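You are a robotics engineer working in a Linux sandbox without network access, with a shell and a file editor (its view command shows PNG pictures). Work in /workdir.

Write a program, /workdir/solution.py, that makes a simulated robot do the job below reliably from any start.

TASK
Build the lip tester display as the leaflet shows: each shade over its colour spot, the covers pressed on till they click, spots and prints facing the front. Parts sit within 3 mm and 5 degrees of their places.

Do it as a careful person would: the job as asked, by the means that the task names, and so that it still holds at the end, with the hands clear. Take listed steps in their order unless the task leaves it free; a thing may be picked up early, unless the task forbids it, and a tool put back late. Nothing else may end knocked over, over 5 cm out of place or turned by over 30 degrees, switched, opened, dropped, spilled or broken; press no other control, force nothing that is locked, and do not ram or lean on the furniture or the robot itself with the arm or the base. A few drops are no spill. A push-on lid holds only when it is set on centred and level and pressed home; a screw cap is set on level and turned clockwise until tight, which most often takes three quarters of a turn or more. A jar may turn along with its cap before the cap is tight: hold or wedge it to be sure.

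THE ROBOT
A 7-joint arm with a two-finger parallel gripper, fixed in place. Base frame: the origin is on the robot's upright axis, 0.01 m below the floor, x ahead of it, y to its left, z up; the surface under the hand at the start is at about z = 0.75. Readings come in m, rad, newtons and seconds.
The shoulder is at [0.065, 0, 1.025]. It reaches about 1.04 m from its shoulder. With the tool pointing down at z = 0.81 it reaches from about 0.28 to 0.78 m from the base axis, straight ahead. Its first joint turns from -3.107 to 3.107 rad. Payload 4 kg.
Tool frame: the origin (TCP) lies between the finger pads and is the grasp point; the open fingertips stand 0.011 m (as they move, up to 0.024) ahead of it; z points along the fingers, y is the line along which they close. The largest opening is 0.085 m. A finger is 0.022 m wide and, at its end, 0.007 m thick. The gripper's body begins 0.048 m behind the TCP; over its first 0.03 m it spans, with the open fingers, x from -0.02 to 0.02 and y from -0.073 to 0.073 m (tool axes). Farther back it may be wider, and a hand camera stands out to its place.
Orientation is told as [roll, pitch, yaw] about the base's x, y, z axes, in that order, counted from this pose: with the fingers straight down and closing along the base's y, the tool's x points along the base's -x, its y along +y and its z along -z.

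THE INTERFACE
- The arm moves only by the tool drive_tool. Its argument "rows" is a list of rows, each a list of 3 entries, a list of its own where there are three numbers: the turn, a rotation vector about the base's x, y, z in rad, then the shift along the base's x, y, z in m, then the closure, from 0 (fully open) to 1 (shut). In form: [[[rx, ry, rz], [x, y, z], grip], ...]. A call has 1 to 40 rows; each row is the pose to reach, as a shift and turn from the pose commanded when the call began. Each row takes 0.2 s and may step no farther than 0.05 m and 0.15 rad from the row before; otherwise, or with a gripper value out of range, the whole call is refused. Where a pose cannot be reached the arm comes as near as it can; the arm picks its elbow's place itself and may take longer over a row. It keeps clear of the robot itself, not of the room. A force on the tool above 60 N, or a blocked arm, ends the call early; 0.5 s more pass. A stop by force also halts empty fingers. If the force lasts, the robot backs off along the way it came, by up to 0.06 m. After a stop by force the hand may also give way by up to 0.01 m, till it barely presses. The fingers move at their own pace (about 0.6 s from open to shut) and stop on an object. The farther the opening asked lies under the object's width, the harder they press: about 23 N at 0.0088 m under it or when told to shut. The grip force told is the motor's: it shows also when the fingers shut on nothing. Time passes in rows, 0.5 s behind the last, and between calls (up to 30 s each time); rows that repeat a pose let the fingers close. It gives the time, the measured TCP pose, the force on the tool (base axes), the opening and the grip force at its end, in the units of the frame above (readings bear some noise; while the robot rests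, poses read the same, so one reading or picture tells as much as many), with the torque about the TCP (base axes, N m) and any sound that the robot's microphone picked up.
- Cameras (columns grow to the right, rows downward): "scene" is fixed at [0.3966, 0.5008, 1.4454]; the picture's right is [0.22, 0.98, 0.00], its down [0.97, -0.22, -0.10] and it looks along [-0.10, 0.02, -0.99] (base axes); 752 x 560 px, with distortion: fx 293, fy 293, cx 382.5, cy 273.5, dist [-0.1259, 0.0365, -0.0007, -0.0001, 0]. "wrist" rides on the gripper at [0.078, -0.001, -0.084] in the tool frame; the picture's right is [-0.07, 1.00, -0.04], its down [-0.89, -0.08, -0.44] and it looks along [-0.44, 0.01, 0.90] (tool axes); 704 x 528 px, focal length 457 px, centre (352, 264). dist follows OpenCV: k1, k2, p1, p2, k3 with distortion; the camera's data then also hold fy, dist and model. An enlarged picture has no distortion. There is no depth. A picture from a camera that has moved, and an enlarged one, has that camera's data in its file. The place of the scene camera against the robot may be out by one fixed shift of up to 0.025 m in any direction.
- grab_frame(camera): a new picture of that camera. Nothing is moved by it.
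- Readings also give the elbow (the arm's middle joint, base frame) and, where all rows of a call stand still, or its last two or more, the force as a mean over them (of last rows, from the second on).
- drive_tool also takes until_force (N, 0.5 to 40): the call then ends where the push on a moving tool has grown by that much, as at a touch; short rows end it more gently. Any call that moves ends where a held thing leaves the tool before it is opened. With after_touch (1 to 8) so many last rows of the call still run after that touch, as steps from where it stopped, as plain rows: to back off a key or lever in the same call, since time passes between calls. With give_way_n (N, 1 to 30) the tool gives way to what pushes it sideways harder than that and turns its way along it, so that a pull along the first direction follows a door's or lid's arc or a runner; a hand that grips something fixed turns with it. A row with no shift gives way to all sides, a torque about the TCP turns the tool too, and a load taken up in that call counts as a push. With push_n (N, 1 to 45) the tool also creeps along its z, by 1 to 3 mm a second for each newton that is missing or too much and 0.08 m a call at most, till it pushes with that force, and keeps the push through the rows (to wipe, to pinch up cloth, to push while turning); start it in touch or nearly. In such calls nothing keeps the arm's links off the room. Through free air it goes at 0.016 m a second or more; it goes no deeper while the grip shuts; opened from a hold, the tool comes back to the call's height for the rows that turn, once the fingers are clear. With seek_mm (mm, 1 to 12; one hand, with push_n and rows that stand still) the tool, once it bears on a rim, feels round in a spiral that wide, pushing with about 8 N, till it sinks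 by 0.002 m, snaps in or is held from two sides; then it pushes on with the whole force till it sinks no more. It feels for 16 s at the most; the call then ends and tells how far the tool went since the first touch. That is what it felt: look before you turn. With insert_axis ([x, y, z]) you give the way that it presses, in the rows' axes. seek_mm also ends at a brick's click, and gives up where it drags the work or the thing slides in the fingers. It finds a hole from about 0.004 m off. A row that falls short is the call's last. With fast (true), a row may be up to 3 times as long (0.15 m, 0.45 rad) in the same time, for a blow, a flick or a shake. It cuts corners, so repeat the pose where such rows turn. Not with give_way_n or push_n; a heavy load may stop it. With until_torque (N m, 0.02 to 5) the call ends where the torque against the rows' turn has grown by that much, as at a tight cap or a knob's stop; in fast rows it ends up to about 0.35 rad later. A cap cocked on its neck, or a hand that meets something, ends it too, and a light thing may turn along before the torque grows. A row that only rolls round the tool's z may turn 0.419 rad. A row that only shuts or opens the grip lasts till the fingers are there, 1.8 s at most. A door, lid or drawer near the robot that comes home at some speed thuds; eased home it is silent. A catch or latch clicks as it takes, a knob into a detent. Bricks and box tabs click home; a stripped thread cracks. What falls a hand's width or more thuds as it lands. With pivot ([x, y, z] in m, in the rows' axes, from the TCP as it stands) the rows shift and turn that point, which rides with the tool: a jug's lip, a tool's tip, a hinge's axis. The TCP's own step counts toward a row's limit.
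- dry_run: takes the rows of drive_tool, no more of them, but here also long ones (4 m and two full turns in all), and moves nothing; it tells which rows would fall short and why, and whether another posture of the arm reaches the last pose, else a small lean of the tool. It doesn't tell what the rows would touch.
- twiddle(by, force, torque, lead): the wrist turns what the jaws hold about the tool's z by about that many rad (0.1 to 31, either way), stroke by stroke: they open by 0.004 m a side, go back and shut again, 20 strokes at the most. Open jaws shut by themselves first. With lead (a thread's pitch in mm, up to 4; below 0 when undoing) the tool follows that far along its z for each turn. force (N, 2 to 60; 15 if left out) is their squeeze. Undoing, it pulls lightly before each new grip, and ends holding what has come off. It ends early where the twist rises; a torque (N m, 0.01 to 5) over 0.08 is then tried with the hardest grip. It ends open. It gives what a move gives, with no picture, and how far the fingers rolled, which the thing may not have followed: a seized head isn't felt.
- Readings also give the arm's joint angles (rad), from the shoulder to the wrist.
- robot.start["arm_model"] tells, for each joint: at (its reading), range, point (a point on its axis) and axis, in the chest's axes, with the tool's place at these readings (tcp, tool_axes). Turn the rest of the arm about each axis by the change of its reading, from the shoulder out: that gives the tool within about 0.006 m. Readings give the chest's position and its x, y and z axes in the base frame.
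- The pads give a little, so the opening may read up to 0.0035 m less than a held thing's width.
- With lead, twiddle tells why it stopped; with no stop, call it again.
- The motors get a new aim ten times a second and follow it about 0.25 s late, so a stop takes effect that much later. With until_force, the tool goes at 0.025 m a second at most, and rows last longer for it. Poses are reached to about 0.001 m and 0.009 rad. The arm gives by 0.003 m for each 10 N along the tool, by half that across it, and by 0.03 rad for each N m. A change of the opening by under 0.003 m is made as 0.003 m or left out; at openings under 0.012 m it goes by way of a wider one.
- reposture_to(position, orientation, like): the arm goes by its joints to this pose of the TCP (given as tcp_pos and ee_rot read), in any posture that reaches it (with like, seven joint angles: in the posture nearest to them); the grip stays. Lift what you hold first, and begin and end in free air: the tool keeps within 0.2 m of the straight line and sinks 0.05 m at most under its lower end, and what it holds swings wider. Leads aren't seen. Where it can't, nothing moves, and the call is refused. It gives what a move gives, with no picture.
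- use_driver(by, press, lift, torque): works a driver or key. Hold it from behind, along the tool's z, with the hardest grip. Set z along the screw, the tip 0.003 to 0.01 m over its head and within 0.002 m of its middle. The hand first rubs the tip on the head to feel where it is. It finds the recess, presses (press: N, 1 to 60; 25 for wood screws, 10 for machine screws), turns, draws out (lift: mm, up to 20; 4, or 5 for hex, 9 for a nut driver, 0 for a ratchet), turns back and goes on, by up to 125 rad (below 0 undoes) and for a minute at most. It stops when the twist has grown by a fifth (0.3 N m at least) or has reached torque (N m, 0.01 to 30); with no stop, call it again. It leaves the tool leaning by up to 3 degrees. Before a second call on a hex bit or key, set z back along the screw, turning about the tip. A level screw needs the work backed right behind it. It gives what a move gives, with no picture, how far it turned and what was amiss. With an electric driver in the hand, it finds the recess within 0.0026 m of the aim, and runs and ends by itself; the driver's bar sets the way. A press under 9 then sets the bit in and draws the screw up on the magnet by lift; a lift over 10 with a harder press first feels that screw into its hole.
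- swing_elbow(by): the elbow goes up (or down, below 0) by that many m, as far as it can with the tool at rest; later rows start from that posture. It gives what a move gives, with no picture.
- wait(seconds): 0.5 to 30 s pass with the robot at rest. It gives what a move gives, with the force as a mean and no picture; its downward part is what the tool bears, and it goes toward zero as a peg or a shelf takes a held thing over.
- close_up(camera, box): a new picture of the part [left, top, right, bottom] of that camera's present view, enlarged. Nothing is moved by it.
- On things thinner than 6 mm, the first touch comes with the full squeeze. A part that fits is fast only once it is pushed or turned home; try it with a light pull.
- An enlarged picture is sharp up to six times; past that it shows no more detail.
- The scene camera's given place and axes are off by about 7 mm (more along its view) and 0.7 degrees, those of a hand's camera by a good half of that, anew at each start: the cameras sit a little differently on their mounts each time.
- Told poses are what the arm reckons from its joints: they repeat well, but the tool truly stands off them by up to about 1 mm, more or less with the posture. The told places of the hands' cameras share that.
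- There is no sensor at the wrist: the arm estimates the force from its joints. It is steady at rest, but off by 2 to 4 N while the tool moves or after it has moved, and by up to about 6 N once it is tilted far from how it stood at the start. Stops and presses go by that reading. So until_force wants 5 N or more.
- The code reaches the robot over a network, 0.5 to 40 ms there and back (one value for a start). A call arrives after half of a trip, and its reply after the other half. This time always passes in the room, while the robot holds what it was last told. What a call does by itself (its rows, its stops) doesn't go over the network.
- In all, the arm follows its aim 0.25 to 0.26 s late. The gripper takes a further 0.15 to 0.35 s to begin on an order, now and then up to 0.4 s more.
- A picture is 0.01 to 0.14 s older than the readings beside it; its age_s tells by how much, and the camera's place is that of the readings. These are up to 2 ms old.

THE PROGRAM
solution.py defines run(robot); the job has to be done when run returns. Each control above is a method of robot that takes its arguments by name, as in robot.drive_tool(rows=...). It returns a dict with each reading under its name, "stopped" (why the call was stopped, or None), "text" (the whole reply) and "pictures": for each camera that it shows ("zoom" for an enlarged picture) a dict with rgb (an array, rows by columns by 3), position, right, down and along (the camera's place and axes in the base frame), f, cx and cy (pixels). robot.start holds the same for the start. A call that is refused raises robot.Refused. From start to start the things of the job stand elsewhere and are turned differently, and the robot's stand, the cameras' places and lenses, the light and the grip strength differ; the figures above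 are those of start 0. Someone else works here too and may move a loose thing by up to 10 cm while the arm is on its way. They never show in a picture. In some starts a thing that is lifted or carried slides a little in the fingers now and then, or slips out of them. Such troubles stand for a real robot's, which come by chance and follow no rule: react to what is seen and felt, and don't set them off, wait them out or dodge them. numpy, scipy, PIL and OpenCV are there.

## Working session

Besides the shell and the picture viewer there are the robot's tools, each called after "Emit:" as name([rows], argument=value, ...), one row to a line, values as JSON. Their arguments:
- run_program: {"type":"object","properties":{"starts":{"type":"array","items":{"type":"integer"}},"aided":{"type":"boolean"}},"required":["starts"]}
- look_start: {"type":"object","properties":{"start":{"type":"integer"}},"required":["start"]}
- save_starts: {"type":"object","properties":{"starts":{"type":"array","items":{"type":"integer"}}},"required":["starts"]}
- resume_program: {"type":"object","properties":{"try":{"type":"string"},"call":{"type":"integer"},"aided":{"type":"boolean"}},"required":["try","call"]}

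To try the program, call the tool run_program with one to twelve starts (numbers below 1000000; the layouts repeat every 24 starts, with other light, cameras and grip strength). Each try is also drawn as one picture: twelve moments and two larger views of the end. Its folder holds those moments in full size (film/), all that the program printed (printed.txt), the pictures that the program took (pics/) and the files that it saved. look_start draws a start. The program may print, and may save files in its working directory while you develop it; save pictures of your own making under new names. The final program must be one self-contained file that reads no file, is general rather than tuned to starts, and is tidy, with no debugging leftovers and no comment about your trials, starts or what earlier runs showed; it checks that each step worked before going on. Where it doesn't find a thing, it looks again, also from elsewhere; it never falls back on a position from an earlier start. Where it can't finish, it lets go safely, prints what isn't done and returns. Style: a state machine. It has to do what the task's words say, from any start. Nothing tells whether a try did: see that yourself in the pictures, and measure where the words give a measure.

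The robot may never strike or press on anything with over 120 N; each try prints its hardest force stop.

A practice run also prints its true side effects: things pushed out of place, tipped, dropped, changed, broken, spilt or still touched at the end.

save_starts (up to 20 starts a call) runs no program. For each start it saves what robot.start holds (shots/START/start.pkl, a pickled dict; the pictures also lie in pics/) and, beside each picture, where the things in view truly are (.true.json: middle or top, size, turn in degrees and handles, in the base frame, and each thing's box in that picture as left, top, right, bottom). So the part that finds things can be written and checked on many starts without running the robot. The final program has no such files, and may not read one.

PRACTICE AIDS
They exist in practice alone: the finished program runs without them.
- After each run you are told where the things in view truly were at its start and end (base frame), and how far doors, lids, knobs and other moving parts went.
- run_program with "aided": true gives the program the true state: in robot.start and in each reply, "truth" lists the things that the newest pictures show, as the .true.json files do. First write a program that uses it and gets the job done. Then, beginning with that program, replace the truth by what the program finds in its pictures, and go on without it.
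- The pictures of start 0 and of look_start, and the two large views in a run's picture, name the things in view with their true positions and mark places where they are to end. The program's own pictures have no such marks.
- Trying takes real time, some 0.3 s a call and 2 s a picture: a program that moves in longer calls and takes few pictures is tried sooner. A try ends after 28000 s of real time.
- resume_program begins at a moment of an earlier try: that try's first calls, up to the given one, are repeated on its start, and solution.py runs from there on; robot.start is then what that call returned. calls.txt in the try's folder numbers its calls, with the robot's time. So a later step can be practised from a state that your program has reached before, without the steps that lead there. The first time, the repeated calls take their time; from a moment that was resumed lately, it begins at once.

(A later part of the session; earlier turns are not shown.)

View /workdir/pics/a.png

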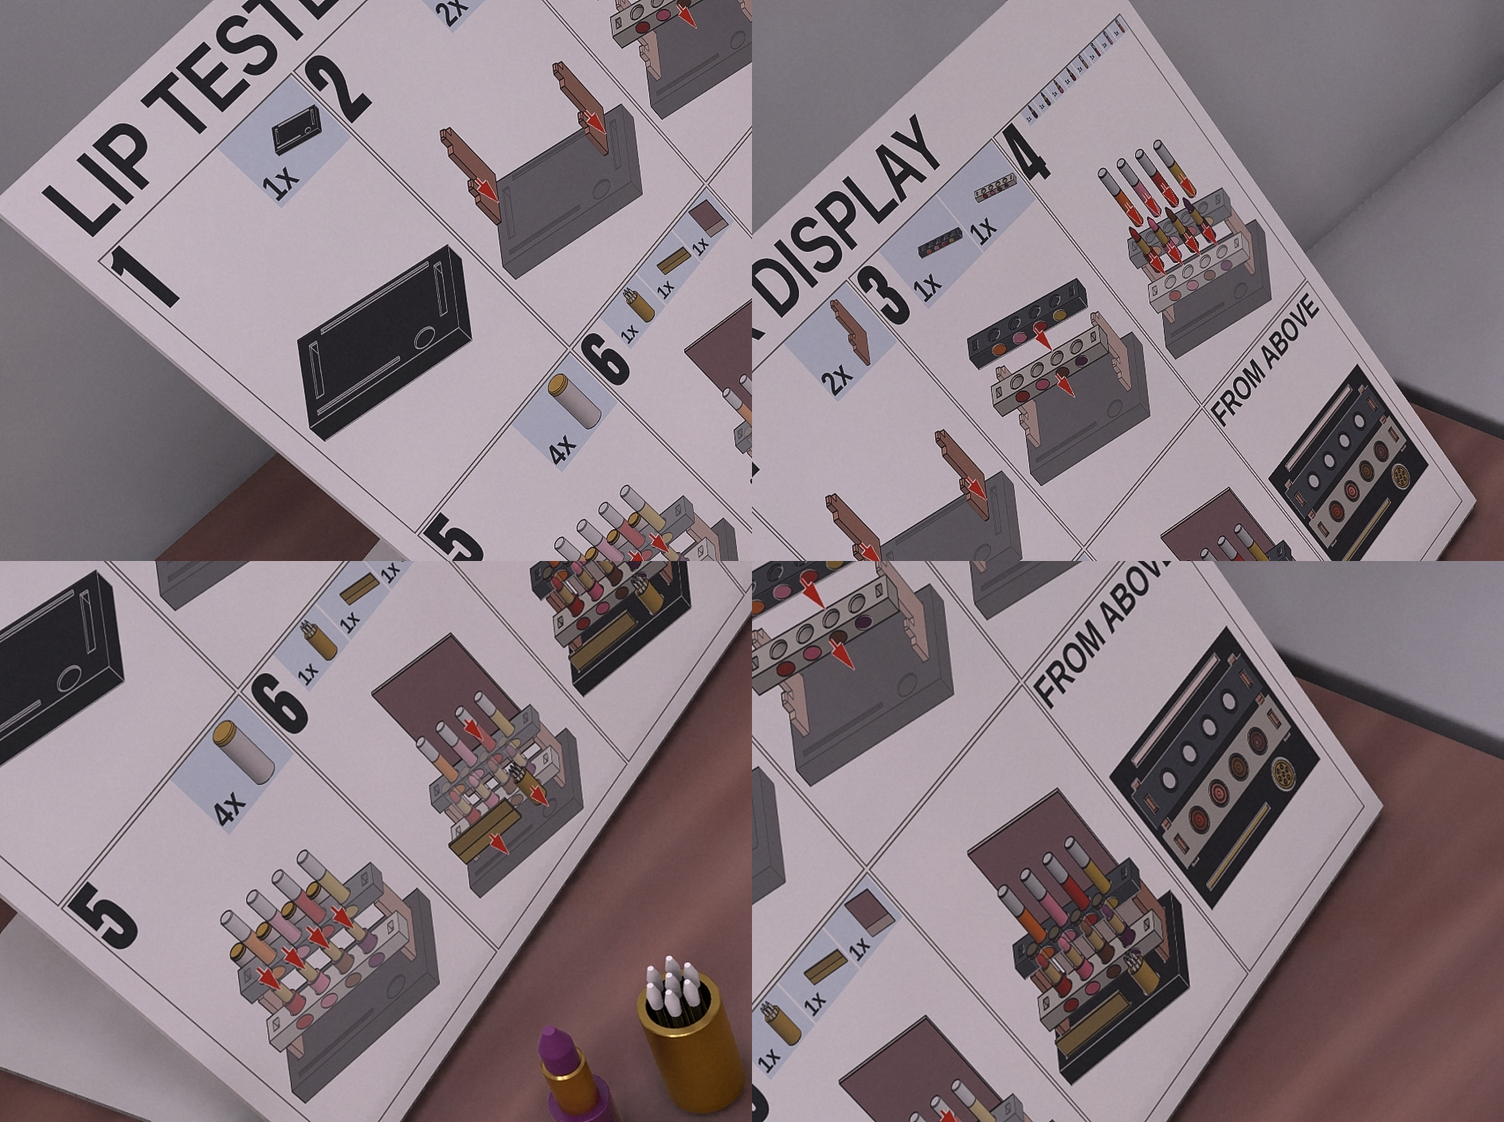

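View /workdir/pics/b.png

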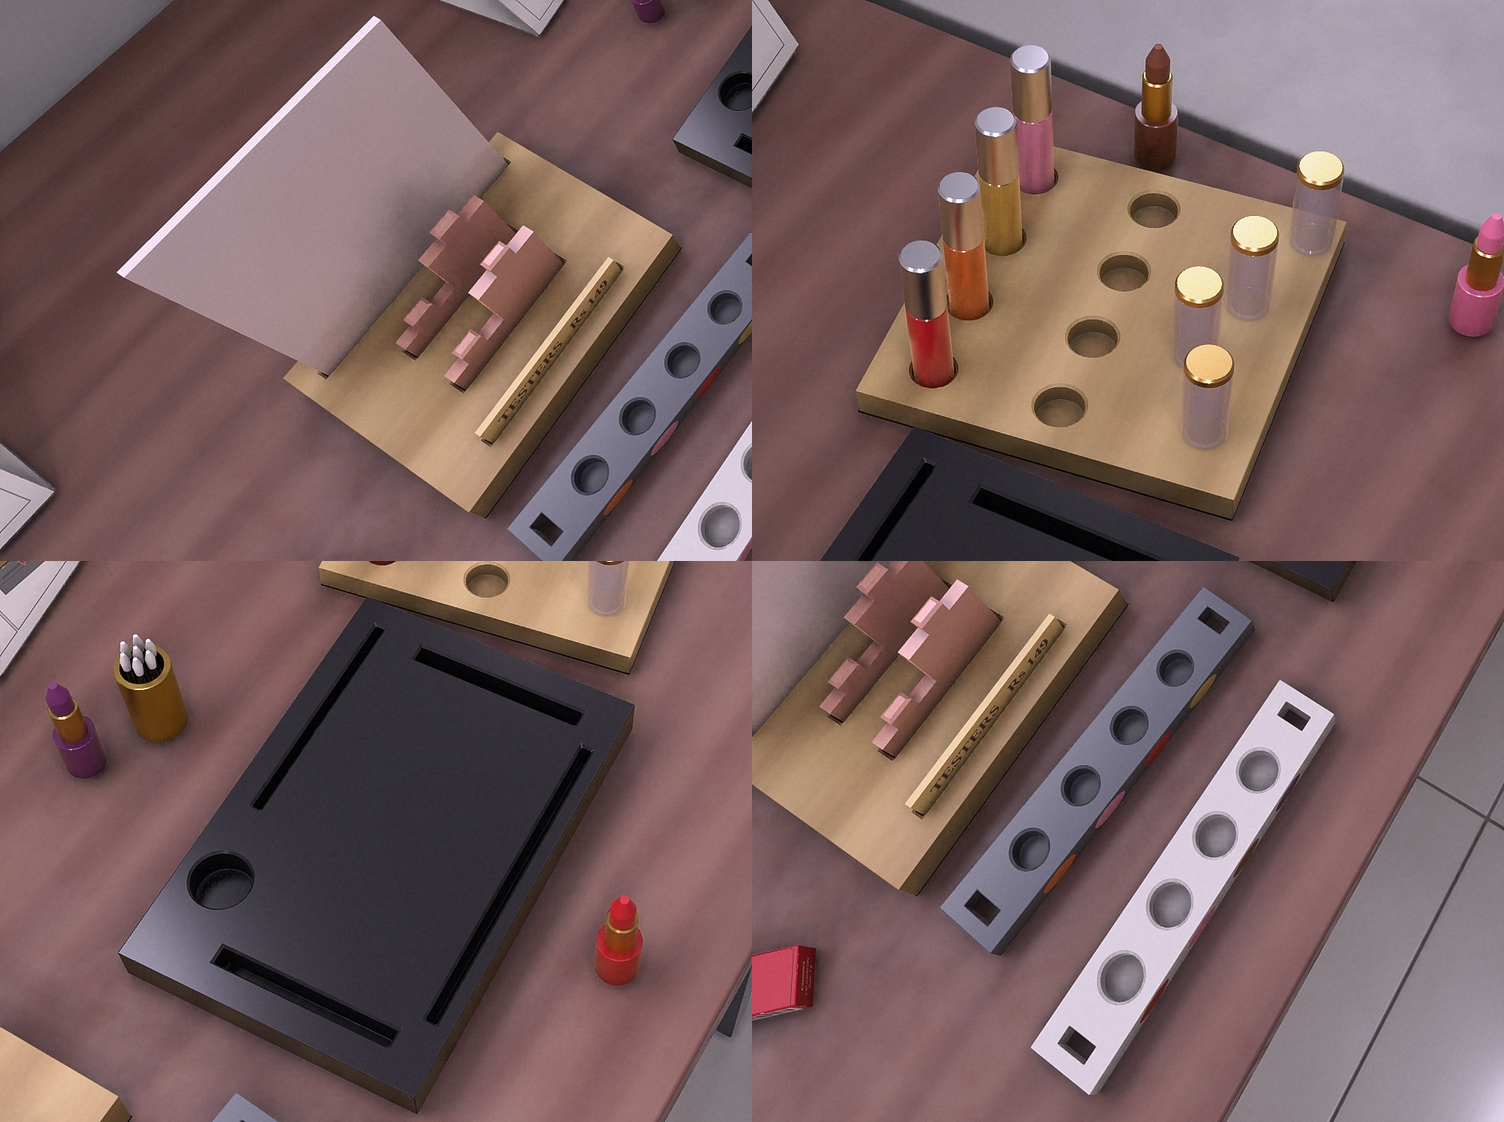

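View /workdir/runs/003_start2/film.png

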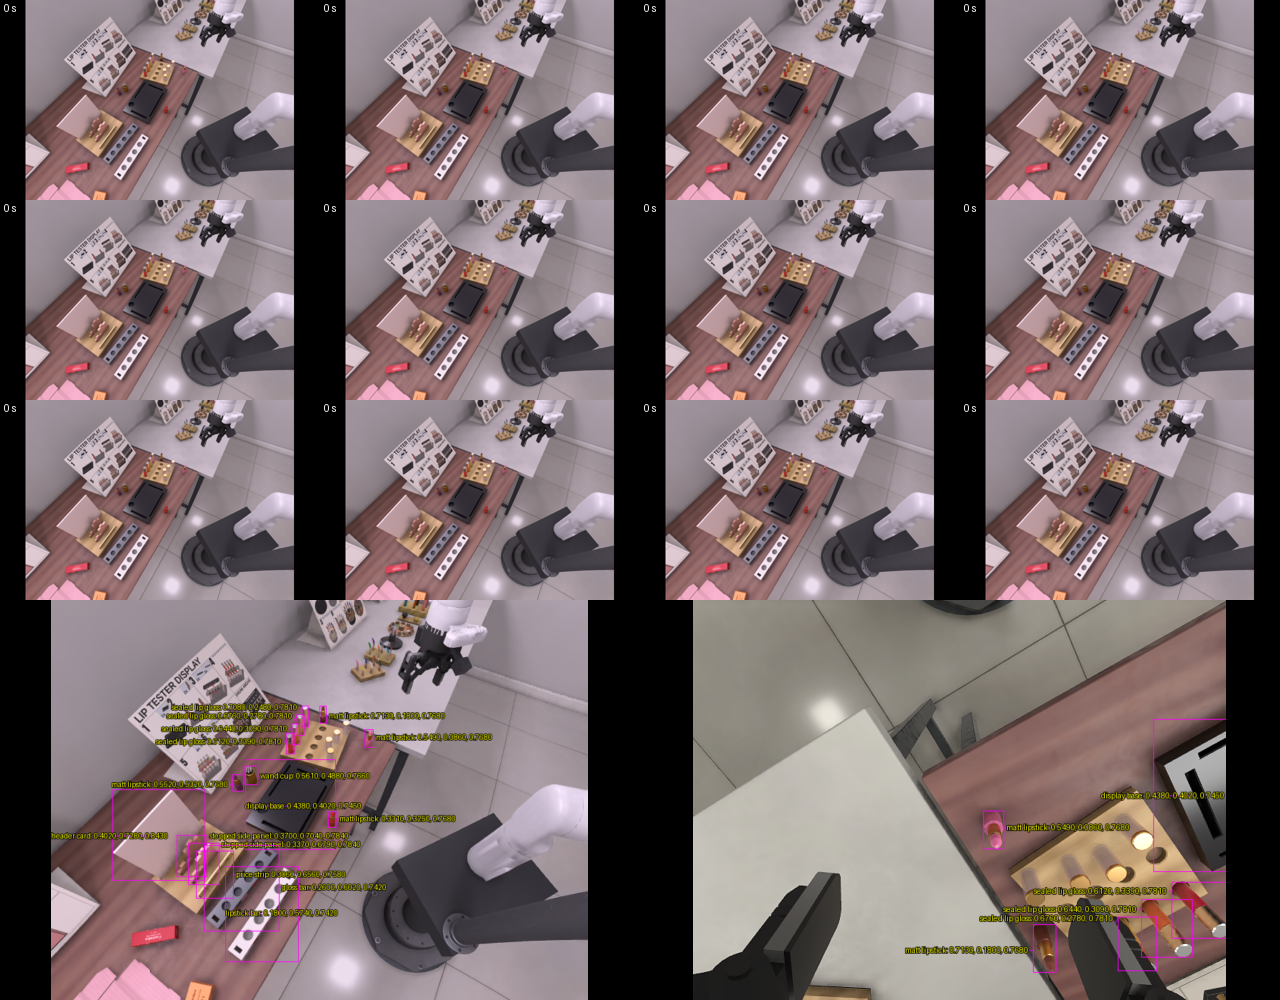

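View /workdir/pics/m2.png

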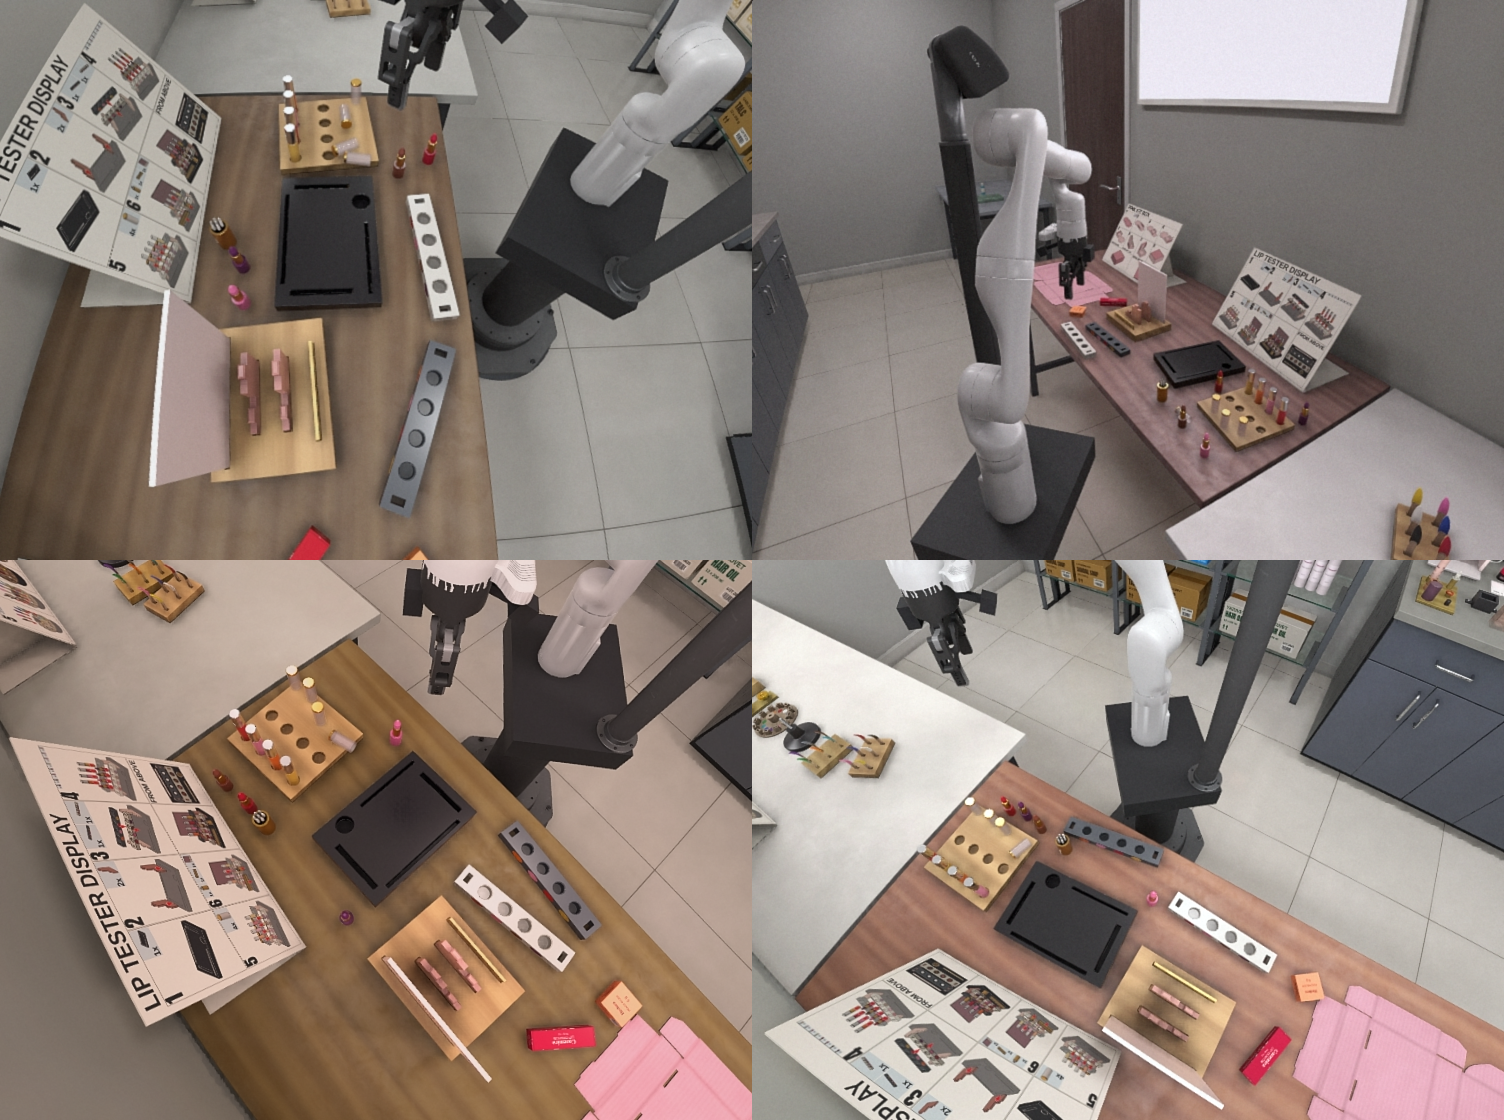

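View /workdir/pics/m3.png

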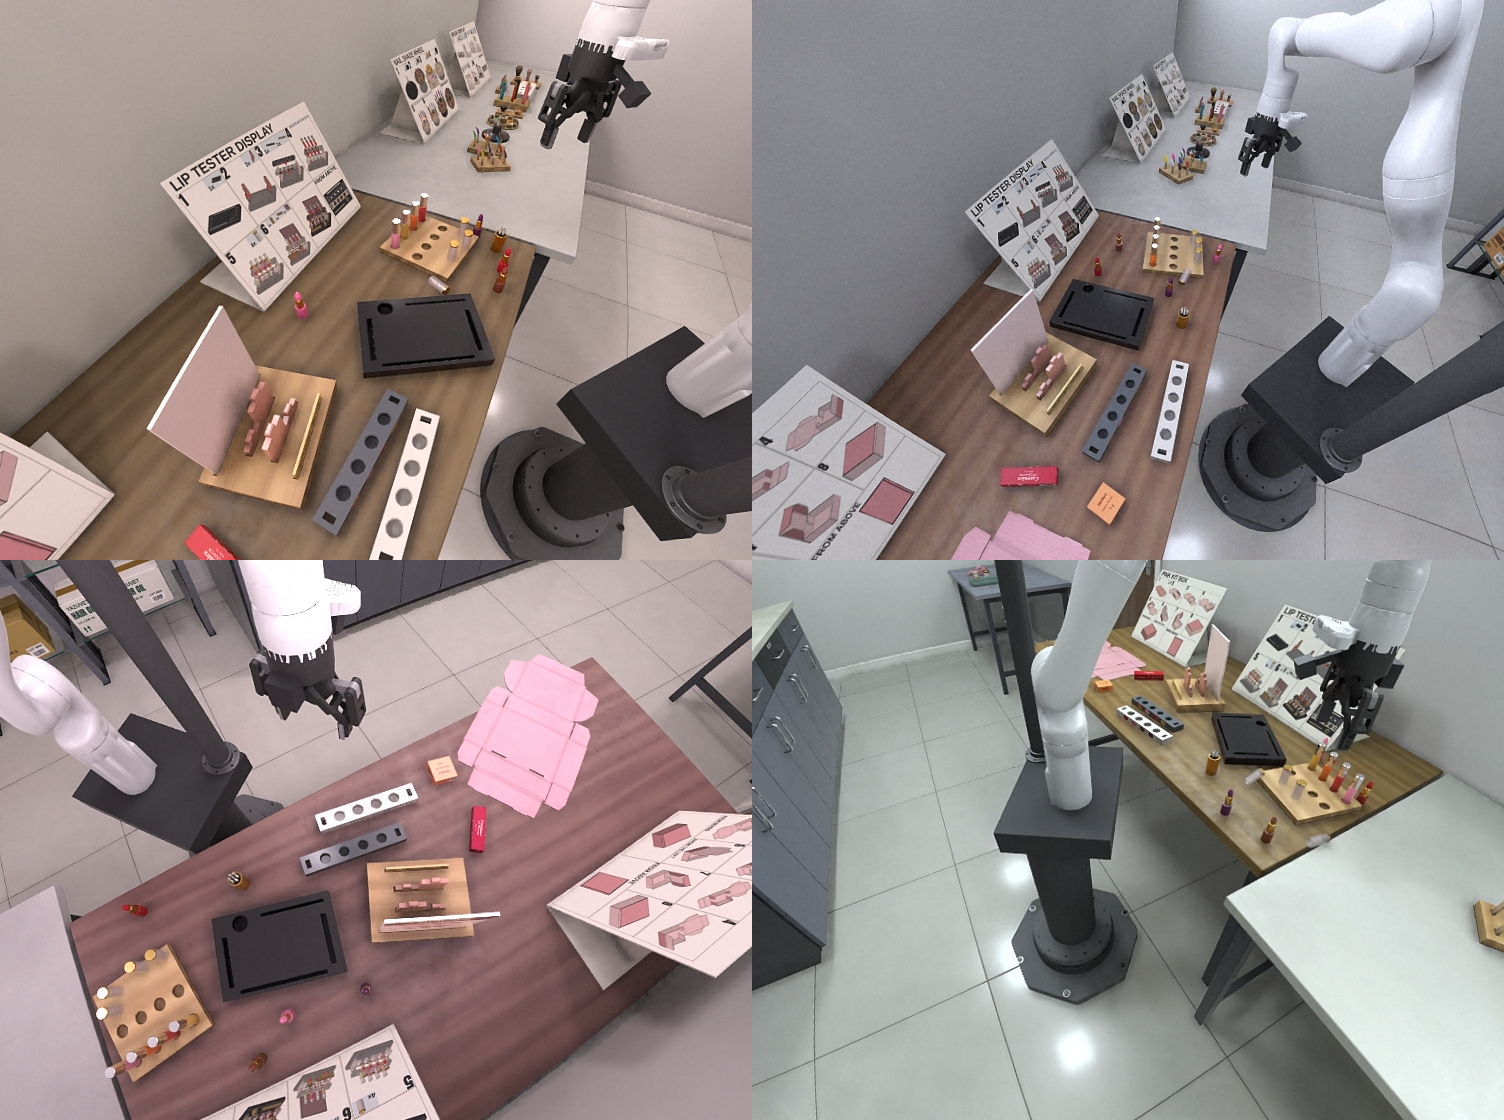

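View /workdir/pics/m4.png

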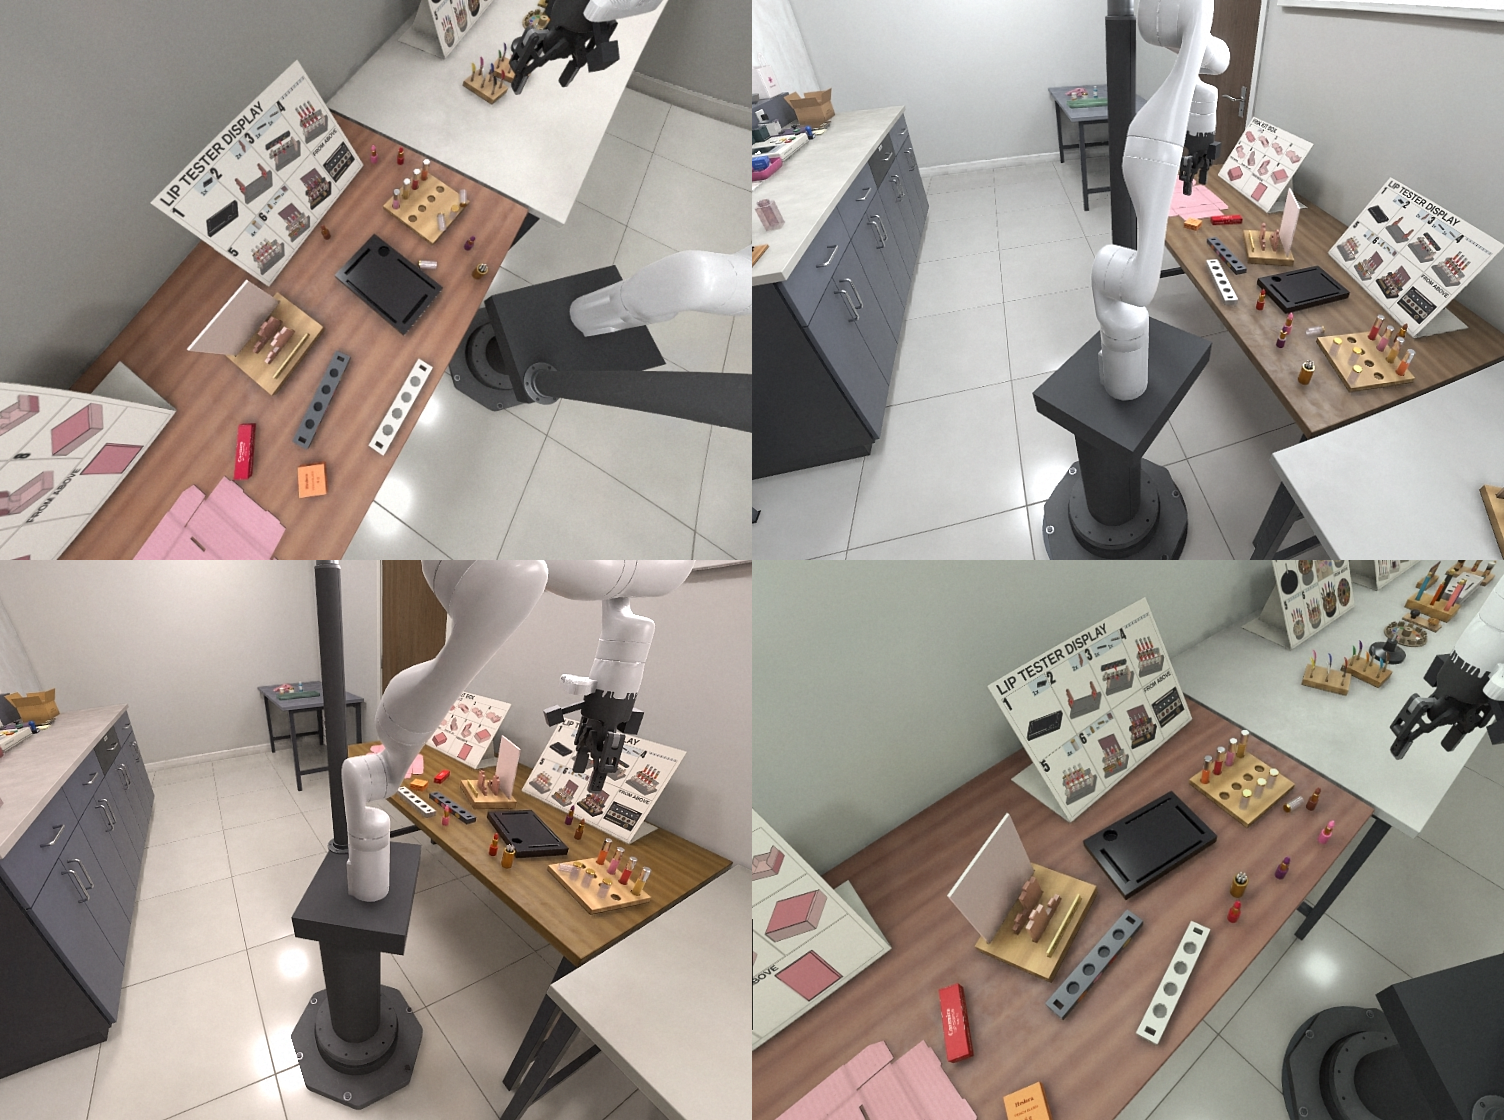

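View /workdir/pics/m5.png

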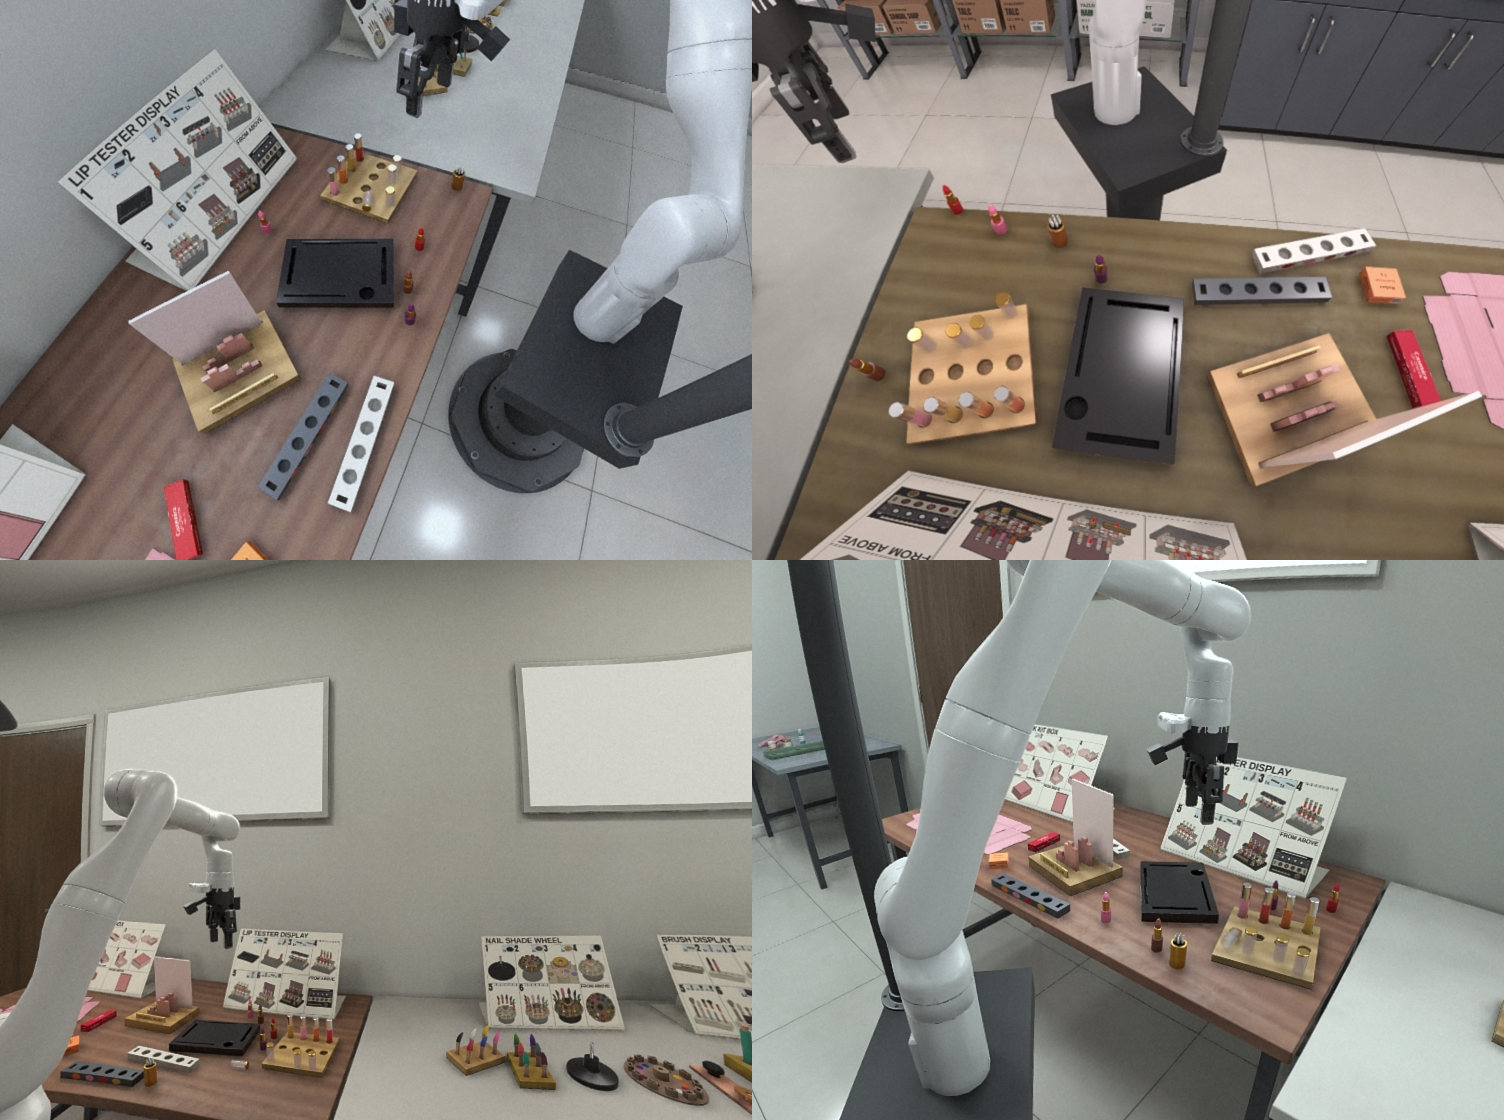

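```bash
cd /workdir; python3 -c "
import json,numpy as np
for i in range(24):
    T={}
    for c in ['scene','wrist']:
        for t in json.load(open(f'shots/{i}/pics/000_{c}.true.json'))['things']:
            T[(t['name'],tuple(t['centre']))]=t
    s=f'{i}: '
    seen=set()
    for (n,c),t in T.items():
        if n in('matt lipstick','sealed lip gloss','stepped side panel') and n in seen and t['tilt']==0: continue
        seen.add(n)
        s+=f\"{n.split()[0][:4]+n.split()[-1][:3]} {c[0]:.2f},{c[1]:.2f} y{t['yaw']:.0f}\"+(f\" T{t['tilt']}\" if t['tilt'] else '')+(f\" {t['size']} z{t['foot_top_z'][0]}\" if n=='display base' or 'cover' in n else '')+'| '
    print(s,len(T))
"
```

```text
0: dispbas 0.51,0.43 y121 [0.241, 0.162, 0.025] z0.75| steppan 0.40,0.66 y-145| lipsbar 0.26,0.58 y128| glosbar 0.14,0.55 y124| headcar 0.43,0.68 y125| pricstr 0.34,0.61 y-55| mattlip 0.82,0.25 y54| sealglo 0.61,0.25 y-54| wandcup 0.41,0.34 y60|  16
1: dispbas 0.47,0.46 y-151 [0.248, 0.166, 0.026] z0.743| steppan 0.37,0.72 y-148| lipsbar 0.23,0.60 y138| glosbar 0.20,0.53 y127| headcar 0.40,0.74 y122| pricstr 0.30,0.67 y-58| mattlip 0.40,0.26 y104| sealglo 0.66,0.21 y-116| wandcup 0.46,0.12 y-81|  16
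2: dispbas 0.44,0.40 y130 [0.241, 0.162, 0.025] z0.733| steppan 0.37,0.70 y-143| lipsbar 0.18,0.57 y-55| glosbar 0.26,0.60 y-58| headcar 0.40,0.73 y127 T1| pricstr 0.31,0.66 y-53| mattlip 0.33,0.33 y-28| sealglo 0.64,0.31 y-78| wandcup 0.56,0.49 y-77|  16
3: dispbas 0.61,0.07 y108 [0.219, 0.147, 0.023] z0.733| steppan 0.62,0.30 y-179| lipsbar 0.47,0.36 y87| glosbar 0.33,0.36 y-97| headcar 0.66,0.30 y91| pricstr 0.55,0.30 y-89| mattlip 0.35,-0.12 y-126| sealglo 0.55,-0.25 y-146| wandcup 0.67,-0.20 y-91|  16
4: dispbas 0.31,0.46 y52 [0.223, 0.15, 0.023] z0.746| steppan 0.22,0.73 y56| lipsbar 0.09,0.53 y140| glosbar 0.12,0.61 y-56| headcar 0.24,0.76 y146| pricstr 0.18,0.67 y-34| mattlip 0.52,0.14 y1| sealglo 0.47,0.37 y36| wandcup 0.69,0.39 y-139|  16
5: dispbas 0.33,0.57 y-134 [0.222, 0.149, 0.023] z0.738| steppan 0.22,0.79 y-133| lipsbar 0.13,0.65 y158| glosbar 0.04,0.58 y155| headcar 0.24,0.81 y137| pricstr 0.17,0.74 y-43| mattlip 0.44,0.34 y112| sealglo 0.58,0.44 y44| wandcup 0.27,0.37 y28|  16
6: dispbas 0.50,0.34 y-179 [0.232, 0.155, 0.024] z0.749| steppan 0.61,0.60 y-144| lipsbar 0.34,0.61 y98| glosbar 0.45,0.58 y-63| headcar 0.64,0.63 y126| pricstr 0.55,0.56 y-54| mattlip 0.47,0.14 y170| sealglo 0.71,0.09 y-1| wandcup 0.57,0.20 y-4|  16
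7: dispbas 0.41,0.44 y-50 [0.246, 0.165, 0.026] z0.739| steppan 0.31,0.69 y-152| lipsbar 0.16,0.44 y-63| glosbar 0.19,0.59 y133| headcar 0.34,0.70 y118| pricstr 0.24,0.65 y-62| mattlip 0.54,0.48 y72| sealglo 0.56,0.30 y-132| wandcup 0.67,0.24 y97|  16
8: dispbas 0.42,0.41 y-54 [0.248, 0.166, 0.026] z0.74| steppan 0.35,0.67 y-139| lipsbar 0.26,0.33 y130| glosbar 0.15,0.57 y103| headcar 0.38,0.70 y131| pricstr 0.29,0.62 y-49| mattlip 0.37,0.14 y-160| sealglo 0.67,0.19 y-29| wandcup 0.57,0.51 y-26|  16
9: dispbas 0.38,0.55 y33 [0.227, 0.152, 0.024] z0.75| steppan 0.16,0.77 y-134| lipsbar -0.02,0.60 y132| glosbar 0.08,0.63 y-41| headcar 0.19,0.80 y136| pricstr 0.11,0.72 y-44| mattlip 0.44,0.45 y-45| sealglo 0.55,0.41 y-66| wandcup 0.30,0.38 y57|  16
10: dispbas 0.38,0.42 y49 [0.247, 0.166, 0.026] z0.741| steppan 0.29,0.69 y-134| lipsbar 0.16,0.57 y145| glosbar 0.10,0.49 y131| headcar 0.32,0.71 y136| pricstr 0.23,0.63 y-44| mattlip 0.65,0.42 y64| sealglo 0.61,0.33 y-117| wandcup 0.61,0.45 y-152|  16
11: dispbas 0.33,0.47 y-36 [0.247, 0.166, 0.026] z0.741| steppan 0.17,0.69 y-131| lipsbar 0.02,0.55 y136| glosbar 0.20,0.31 y149| headcar 0.20,0.72 y139| pricstr 0.12,0.63 y-41| mattlip 0.44,0.19 y-106| sealglo 0.53,0.36 y-74| wandcup 0.31,0.31 y167|  16
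12: dispbas 0.38,0.40 y73 [0.239, 0.16, 0.025] z0.73| steppan 0.31,0.72 y-124| lipsbar 0.15,0.55 y-43| glosbar 0.21,0.59 y-52| headcar 0.33,0.76 y146| pricstr 0.27,0.66 y-34| mattlip 0.47,0.14 y93| sealglo 0.67,0.27 y70| wandcup 0.53,0.11 y159|  16
13: dispbas 0.52,0.38 y39 [0.235, 0.157, 0.025] z0.74| steppan 0.45,0.60 y-154| lipsbar 0.22,0.40 y-51| glosbar 0.29,0.50 y-62| headcar 0.48,0.62 y116| pricstr 0.38,0.57 y-64| mattlip 0.66,0.32 y-118| sealglo 0.59,0.17 y25| wandcup 0.38,0.23 y-45|  16
14: dispbas 0.26,0.48 y-53 [0.232, 0.155, 0.024] z0.743| steppan 0.10,0.71 y-155| lipsbar -0.06,0.53 y-48| glosbar 0.03,0.54 y-47| headcar 0.13,0.72 y115| pricstr 0.03,0.67 y-65| mattlip 0.32,0.19 y-143| sealglo 0.52,0.35 y-174| wandcup 0.18,0.36 y-162|  16
15: dispbas 0.50,0.27 y93 [0.234, 0.157, 0.024] z0.746| steppan 0.39,0.53 y-169| lipsbar 0.21,0.33 y-50| glosbar 0.25,0.40 y-53| headcar 0.43,0.54 y101| pricstr 0.32,0.52 y-79| mattlip 0.73,0.03 y-17| sealglo 0.66,0.10 y-115| wandcup 0.39,0.12 y-5|  16
16: dispbas 0.25,0.45 y36 [0.216, 0.144, 0.023] z0.748| steppan 0.18,0.75 y-138| lipsbar -0.02,0.49 y-45| glosbar 0.03,0.65 y-37| headcar 0.21,0.77 y132| pricstr 0.13,0.70 y-48| mattlip 0.59,0.34 y46| sealglo 0.52,0.29 y-22| wandcup 0.22,0.24 y-46|  16
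17: dispbas 0.29,0.55 y-129 [0.217, 0.145, 0.023] z0.734| steppan 0.15,0.73 y-154| lipsbar 0.08,0.46 y130| glosbar 0.03,0.61 y-40| headcar 0.18,0.74 y116| pricstr 0.08,0.70 y-64| mattlip 0.21,0.41 y-161| sealglo 0.58,0.34 y-10| wandcup 0.39,0.22 y-17|  16
18: dispbas 0.46,0.32 y-73 [0.227, 0.152, 0.024] z0.75| steppan 0.38,0.57 y-166| lipsbar 0.12,0.46 y126| glosbar 0.24,0.44 y-53| headcar 0.42,0.58 y104| pricstr 0.31,0.55 y-76| mattlip 0.36,0.19 y43| sealglo 0.64,0.19 y-126| wandcup 0.39,0.15 y-135|  16
19: dispbas 0.52,0.54 y114 [0.216, 0.145, 0.023] z0.733| steppan 0.41,0.78 y-123| lipsbar 0.25,0.56 y-39| glosbar 0.31,0.68 y-49| headcar 0.43,0.81 y147| pricstr 0.38,0.72 y-33| mattlip 0.34,0.43 y15| sealglo 0.65,0.39 y-96| wandcup 0.39,0.41 y60|  16
20: dispbas 0.54,0.19 y-147 [0.224, 0.15, 0.023] z0.736| steppan 0.59,0.44 y155| lipsbar 0.31,0.42 y105| glosbar 0.40,0.47 y-85| headcar 0.62,0.43 y65| pricstr 0.52,0.47 y-115| mattlip 0.44,0.04 y-59| sealglo 0.68,-0.02 y2| wandcup 0.45,-0.16 y109|  16
21: dispbas 0.32,0.52 y55 [0.232, 0.156, 0.024] z0.742| steppan 0.14,0.69 y-101| lipsbar -0.07,0.49 y165| glosbar 0.06,0.51 y-27| headcar 0.14,0.73 y169| pricstr 0.12,0.62 y-11| mattlip 0.45,0.12 y29| sealglo 0.51,0.49 y-95| wandcup 0.31,0.27 y30|  16
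22: dispbas 0.49,0.34 y-50 [0.221, 0.148, 0.023] z0.733| steppan 0.42,0.60 y-148| lipsbar 0.33,0.33 y120| glosbar 0.21,0.37 y-56| headcar 0.45,0.61 y122| pricstr 0.36,0.56 y-58| mattlip 0.62,0.23 y95| sealglo 0.69,0.11 y-172| wandcup 0.28,0.26 y-94|  16
23: dispbas 0.49,0.43 y80 [0.244, 0.164, 0.026] z0.75| steppan 0.28,0.59 y-149| lipsbar 0.36,0.75 y112| glosbar 0.15,0.46 y-46| headcar 0.32,0.61 y121| pricstr 0.21,0.55 y-59| mattlip 0.83,0.31 y-158| sealglo 0.68,0.25 y101| wandcup 0.43,0.18 y-119|  16
```

Emit:
save_starts(starts=[24,27,32,43,51])

```text
shots/24: start.pkl, pics/000_scene.true.json, pics/000_wrist.true.json
shots/27: start.pkl, pics/000_scene.true.json, pics/000_wrist.true.json
shots/32: start.pkl, pics/000_scene.true.json, pics/000_wrist.true.json
shots/43: start.pkl, pics/000_scene.true.json, pics/000_wrist.true.json
shots/51: start.pkl, pics/000_scene.true.json, pics/000_wrist.true.json
```

```bash
cd /workdir; python3 -c "
import json,numpy as np,pickle
for i in [0,24,3,27,51,8,32,19,43]:
    d=pickle.load(open(f'shots/{i}/start.pkl','rb'))
    T=json.load(open(f'shots/{i}/pics/000_scene.true.json'))['things']
    print(i,d['tcp_pos'],d['pictures']['scene']['position'],[(t['centre'],t['yaw']) for t in T[:4]],T[0]['size'],T[7]['centre'])
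print()
for i in range(24):
    T=json.load(open(f'shots/{i}/pics/000_scene.true.json'))['things']
    S={t['name']:t for t in T}
    h=S['header card'];a=np.radians(h['yaw']-90);n=np.array([np.cos(a),np.sin(a)]);c=np.array(h['centre'][:2])-[.06,0]
    b=np.array(S['display base']['centre'][:2])-[.06,0]
    print(i,'hdr plane %.3f r %.3f base r %.3f'%(n@c,np.linalg.norm(c),np.linalg.norm(b)),[[int(round(x*1000)) for x in v['size']] for v in S.values()])
"
python3 -c "
import cv2,numpy as np
ims=[cv2.imread(f'/workdir/shots/{i}/pics/000_scene.png') for i in [24,27,32,43]]
cv2.imwrite('/workdir/pics/a.png',np.vstack([np.hstack(ims[:2]),np.hstack(ims[2:])]))"; pip list 2>/dev/null
```

```text
0 [0.1045, 0.4494, 1.0703] [0.3966 0.5008 1.4454] [([0.51, 0.435, 0.762], 121.0), ([0.404, 0.658, 0.801], -145.0), ([0.37, 0.635, 0.801], -145.0), ([0.259, 0.577, 0.759], 128.0)] [0.241, 0.162, 0.025] [0.822, 0.253, 0.785]
24 [0.3337, 0.3968, 1.0191] [ 0.4003 -0.4805  1.4516] [([0.51, 0.435, 0.762], 121.0), ([0.403, 0.659, 0.801], -145.0), ([0.37, 0.635, 0.801], -145.0), ([0.259, 0.578, 0.759], 128.0)] [0.241, 0.162, 0.025] [0.822, 0.253, 0.785]
3 [0.4569, 0.1273, 1.0295] [0.2331 0.4845 1.2722] [([0.609, 0.066, 0.744], 108.0), ([0.625, 0.303, 0.779], -179.0), ([0.588, 0.303, 0.779], -179.0), ([0.471, 0.357, 0.741], 87.0)] [0.219, 0.147, 0.023] [0.353, -0.12, 0.765]
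27 [0.4431, -0.2945, 0.9868] [0.0607 0.4827 1.4322] [([0.609, 0.066, 0.744], 108.0), ([0.625, 0.304, 0.779], -179.0), ([0.588, 0.303, 0.779], -179.0), ([0.471, 0.357, 0.741], 87.0)] [0.219, 0.147, 0.023] [0.353, -0.12, 0.765]
51 [0.2988, 0.3491, 1.077] [ 0.072  -0.4814  1.442 ] [([0.609, 0.066, 0.744], 108.0), ([0.625, 0.304, 0.779], -179.0), ([0.588, 0.303, 0.779], -179.0), ([0.471, 0.357, 0.741], 87.0)] [0.219, 0.147, 0.023] [0.353, -0.12, 0.765]
8 [0.37, 0.2733, 1.0042] [0.2281 0.6379 1.2737] [([0.423, 0.406, 0.753], -54.0), ([0.354, 0.672, 0.793], -139.0), ([0.322, 0.645, 0.793], -139.0), ([0.264, 0.33, 0.749], 130.0)] [0.248, 0.166, 0.026] [0.368, 0.142, 0.776]
32 [0.4594, 0.0193, 1.0351] [0.395  0.49   1.4322] [([0.423, 0.406, 0.753], -54.0), ([0.354, 0.673, 0.793], -139.0), ([0.322, 0.645, 0.793], -139.0), ([0.263, 0.33, 0.749], 130.0)] [0.248, 0.166, 0.026] [0.368, 0.142, 0.776]
19 [0.4267, 0.1447, 1.0085] [0.069  0.646  1.4267] [([0.523, 0.542, 0.745], 114.0), ([0.415, 0.78, 0.779], -123.0), ([0.395, 0.75, 0.779], 57.0), ([0.254, 0.56, 0.742], -39.0)] [0.216, 0.145, 0.023] [0.34, 0.434, 0.765]
43 [0.4586, 0.2456, 0.9763] [0.0672 0.6428 1.4262] [([0.523, 0.542, 0.745], 114.0), ([0.415, 0.78, 0.779], -123.0), ([0.395, 0.75, 0.779], 57.0), ([0.254, 0.56, 0.742], -39.0)] [0.216, 0.145, 0.023] [0.34, 0.434, 0.765]

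0 hdr plane 0.698 r 0.777 base r 0.626 [[241, 162, 25], [8, 94, 92], [227, 40, 19], [227, 40, 19], [168, 5, 210], [126, 4, 40], [22, 22, 70], [19, 19, 86], [29, 29, 66]]
1 hdr plane 0.683 r 0.814 base r 0.610 [[248, 166, 26], [9, 97, 95], [233, 41, 19], [233, 41, 19], [172, 5, 215], [129, 4, 41], [23, 23, 72], [19, 19, 88], [30, 30, 68]]
2 hdr plane 0.711 r 0.804 base r 0.552 [[241, 162, 25], [8, 94, 92], [227, 40, 19], [227, 40, 19], [168, 5, 210], [126, 4, 40], [22, 22, 70], [19, 19, 86], [29, 29, 66]]
3 hdr plane 0.605 r 0.673 base r 0.553 [[219, 147, 23], [8, 86, 84], [206, 36, 17], [206, 36, 17], [152, 5, 191], [114, 4, 36], [20, 20, 64], [17, 17, 78], [27, 27, 60]]
4 hdr plane 0.734 r 0.784 base r 0.524 [[223, 150, 23], [8, 87, 85], [210, 37, 17], [210, 37, 17], [155, 5, 194], [117, 4, 37], [20, 20, 65], [17, 17, 80], [27, 27, 61]]
5 hdr plane 0.720 r 0.835 base r 0.629 [[222, 149, 23], [8, 87, 85], [208, 37, 17], [208, 37, 17], [154, 5, 193], [116, 4, 37], [20, 20, 65], [17, 17, 79], [27, 27, 61]]
6 hdr plane 0.840 r 0.855 base r 0.551 [[232, 155, 24], [8, 91, 89], [218, 38, 18], [218, 38, 18], [161, 5, 202], [121, 4, 38], [21, 21, 68], [18, 18, 83], [28, 28, 64]]
7 hdr plane 0.583 r 0.760 base r 0.568 [[246, 165, 26], [9, 96, 94], [231, 41, 19], [231, 41, 19], [171, 5, 214], [128, 4, 41], [22, 22, 72], [19, 19, 88], [30, 30, 67]]
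8 hdr plane 0.703 r 0.770 base r 0.545 [[248, 166, 26], [9, 97, 95], [233, 41, 19], [233, 41, 19], [173, 5, 216], [130, 4, 41], [23, 23, 72], [19, 19, 89], [30, 30, 68]]
9 hdr plane 0.664 r 0.808 base r 0.639 [[227, 152, 24], [8, 89, 87], [213, 38, 18], [213, 38, 18], [158, 5, 197], [118, 4, 38], [21, 21, 66], [18, 18, 81], [28, 28, 62]]
10 hdr plane 0.691 r 0.758 base r 0.532 [[247, 166, 26], [9, 97, 95], [232, 41, 19], [232, 41, 19], [172, 5, 215], [129, 4, 41], [23, 23, 72], [19, 19, 88], [30, 30, 68]]
11 hdr plane 0.635 r 0.735 base r 0.544 [[247, 166, 26], [9, 97, 95], [232, 41, 19], [232, 41, 19], [172, 5, 215], [129, 4, 41], [23, 23, 72], [19, 19, 88], [30, 30, 68]]
12 hdr plane 0.779 r 0.804 base r 0.514 [[239, 160, 25], [8, 93, 91], [224, 39, 19], [224, 39, 19], [166, 5, 208], [125, 4, 39], [22, 22, 70], [19, 19, 85], [29, 29, 65]]
13 hdr plane 0.650 r 0.749 base r 0.599 [[235, 157, 25], [8, 92, 90], [221, 39, 18], [221, 39, 18], [163, 5, 204], [123, 4, 39], [21, 21, 68], [18, 18, 84], [29, 29, 64]]
14 hdr plane 0.369 r 0.725 base r 0.524 [[232, 155, 24], [8, 91, 89], [218, 38, 18], [218, 38, 18], [161, 5, 202], [121, 4, 38], [21, 21, 68], [18, 18, 83], [28, 28, 64]]
15 hdr plane 0.464 r 0.653 base r 0.521 [[234, 157, 24], [8, 92, 90], [220, 39, 18], [220, 39, 18], [163, 5, 204], [122, 4, 39], [21, 21, 68], [18, 18, 83], [28, 28, 64]]
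16 hdr plane 0.625 r 0.783 base r 0.491 [[216, 144, 23], [8, 84, 83], [203, 36, 17], [203, 36, 17], [150, 5, 188], [113, 4, 36], [20, 20, 63], [17, 17, 77], [26, 26, 59]]
17 hdr plane 0.433 r 0.752 base r 0.601 [[217, 145, 23], [8, 85, 83], [204, 36, 17], [204, 36, 17], [151, 5, 189], [113, 4, 36], [20, 20, 63], [17, 17, 77], [26, 26, 59]]
18 hdr plane 0.490 r 0.683 base r 0.512 [[227, 152, 24], [8, 89, 87], [214, 38, 18], [214, 38, 18], [158, 5, 198], [119, 4, 38], [21, 21, 66], [18, 18, 81], [28, 28, 62]]
19 hdr plane 0.882 r 0.891 base r 0.713 [[216, 145, 23], [8, 85, 83], [203, 36, 17], [203, 36, 17], [150, 5, 188], [113, 4, 36], [20, 20, 63], [17, 17, 77], [26, 26, 59]]
20 hdr plane 0.327 r 0.705 base r 0.514 [[224, 150, 23], [8, 88, 86], [211, 37, 18], [211, 37, 18], [156, 5, 195], [117, 4, 37], [20, 20, 65], [18, 18, 80], [27, 27, 61]]
21 hdr plane 0.735 r 0.737 base r 0.581 [[232, 156, 24], [8, 91, 89], [218, 38, 18], [218, 38, 18], [162, 5, 202], [121, 4, 38], [21, 21, 68], [18, 18, 83], [28, 28, 64]]
22 hdr plane 0.657 r 0.729 base r 0.543 [[221, 148, 23], [8, 86, 84], [207, 36, 17], [207, 36, 17], [153, 5, 192], [115, 4, 36], [20, 20, 64], [17, 17, 79], [27, 27, 60]]
23 hdr plane 0.533 r 0.661 base r 0.612 [[244, 164, 26], [9, 96, 94], [230, 40, 19], [230, 40, 19], [170, 5, 213], [128, 4, 40], [22, 22, 71], [19, 19, 87], [30, 30, 67]]
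```

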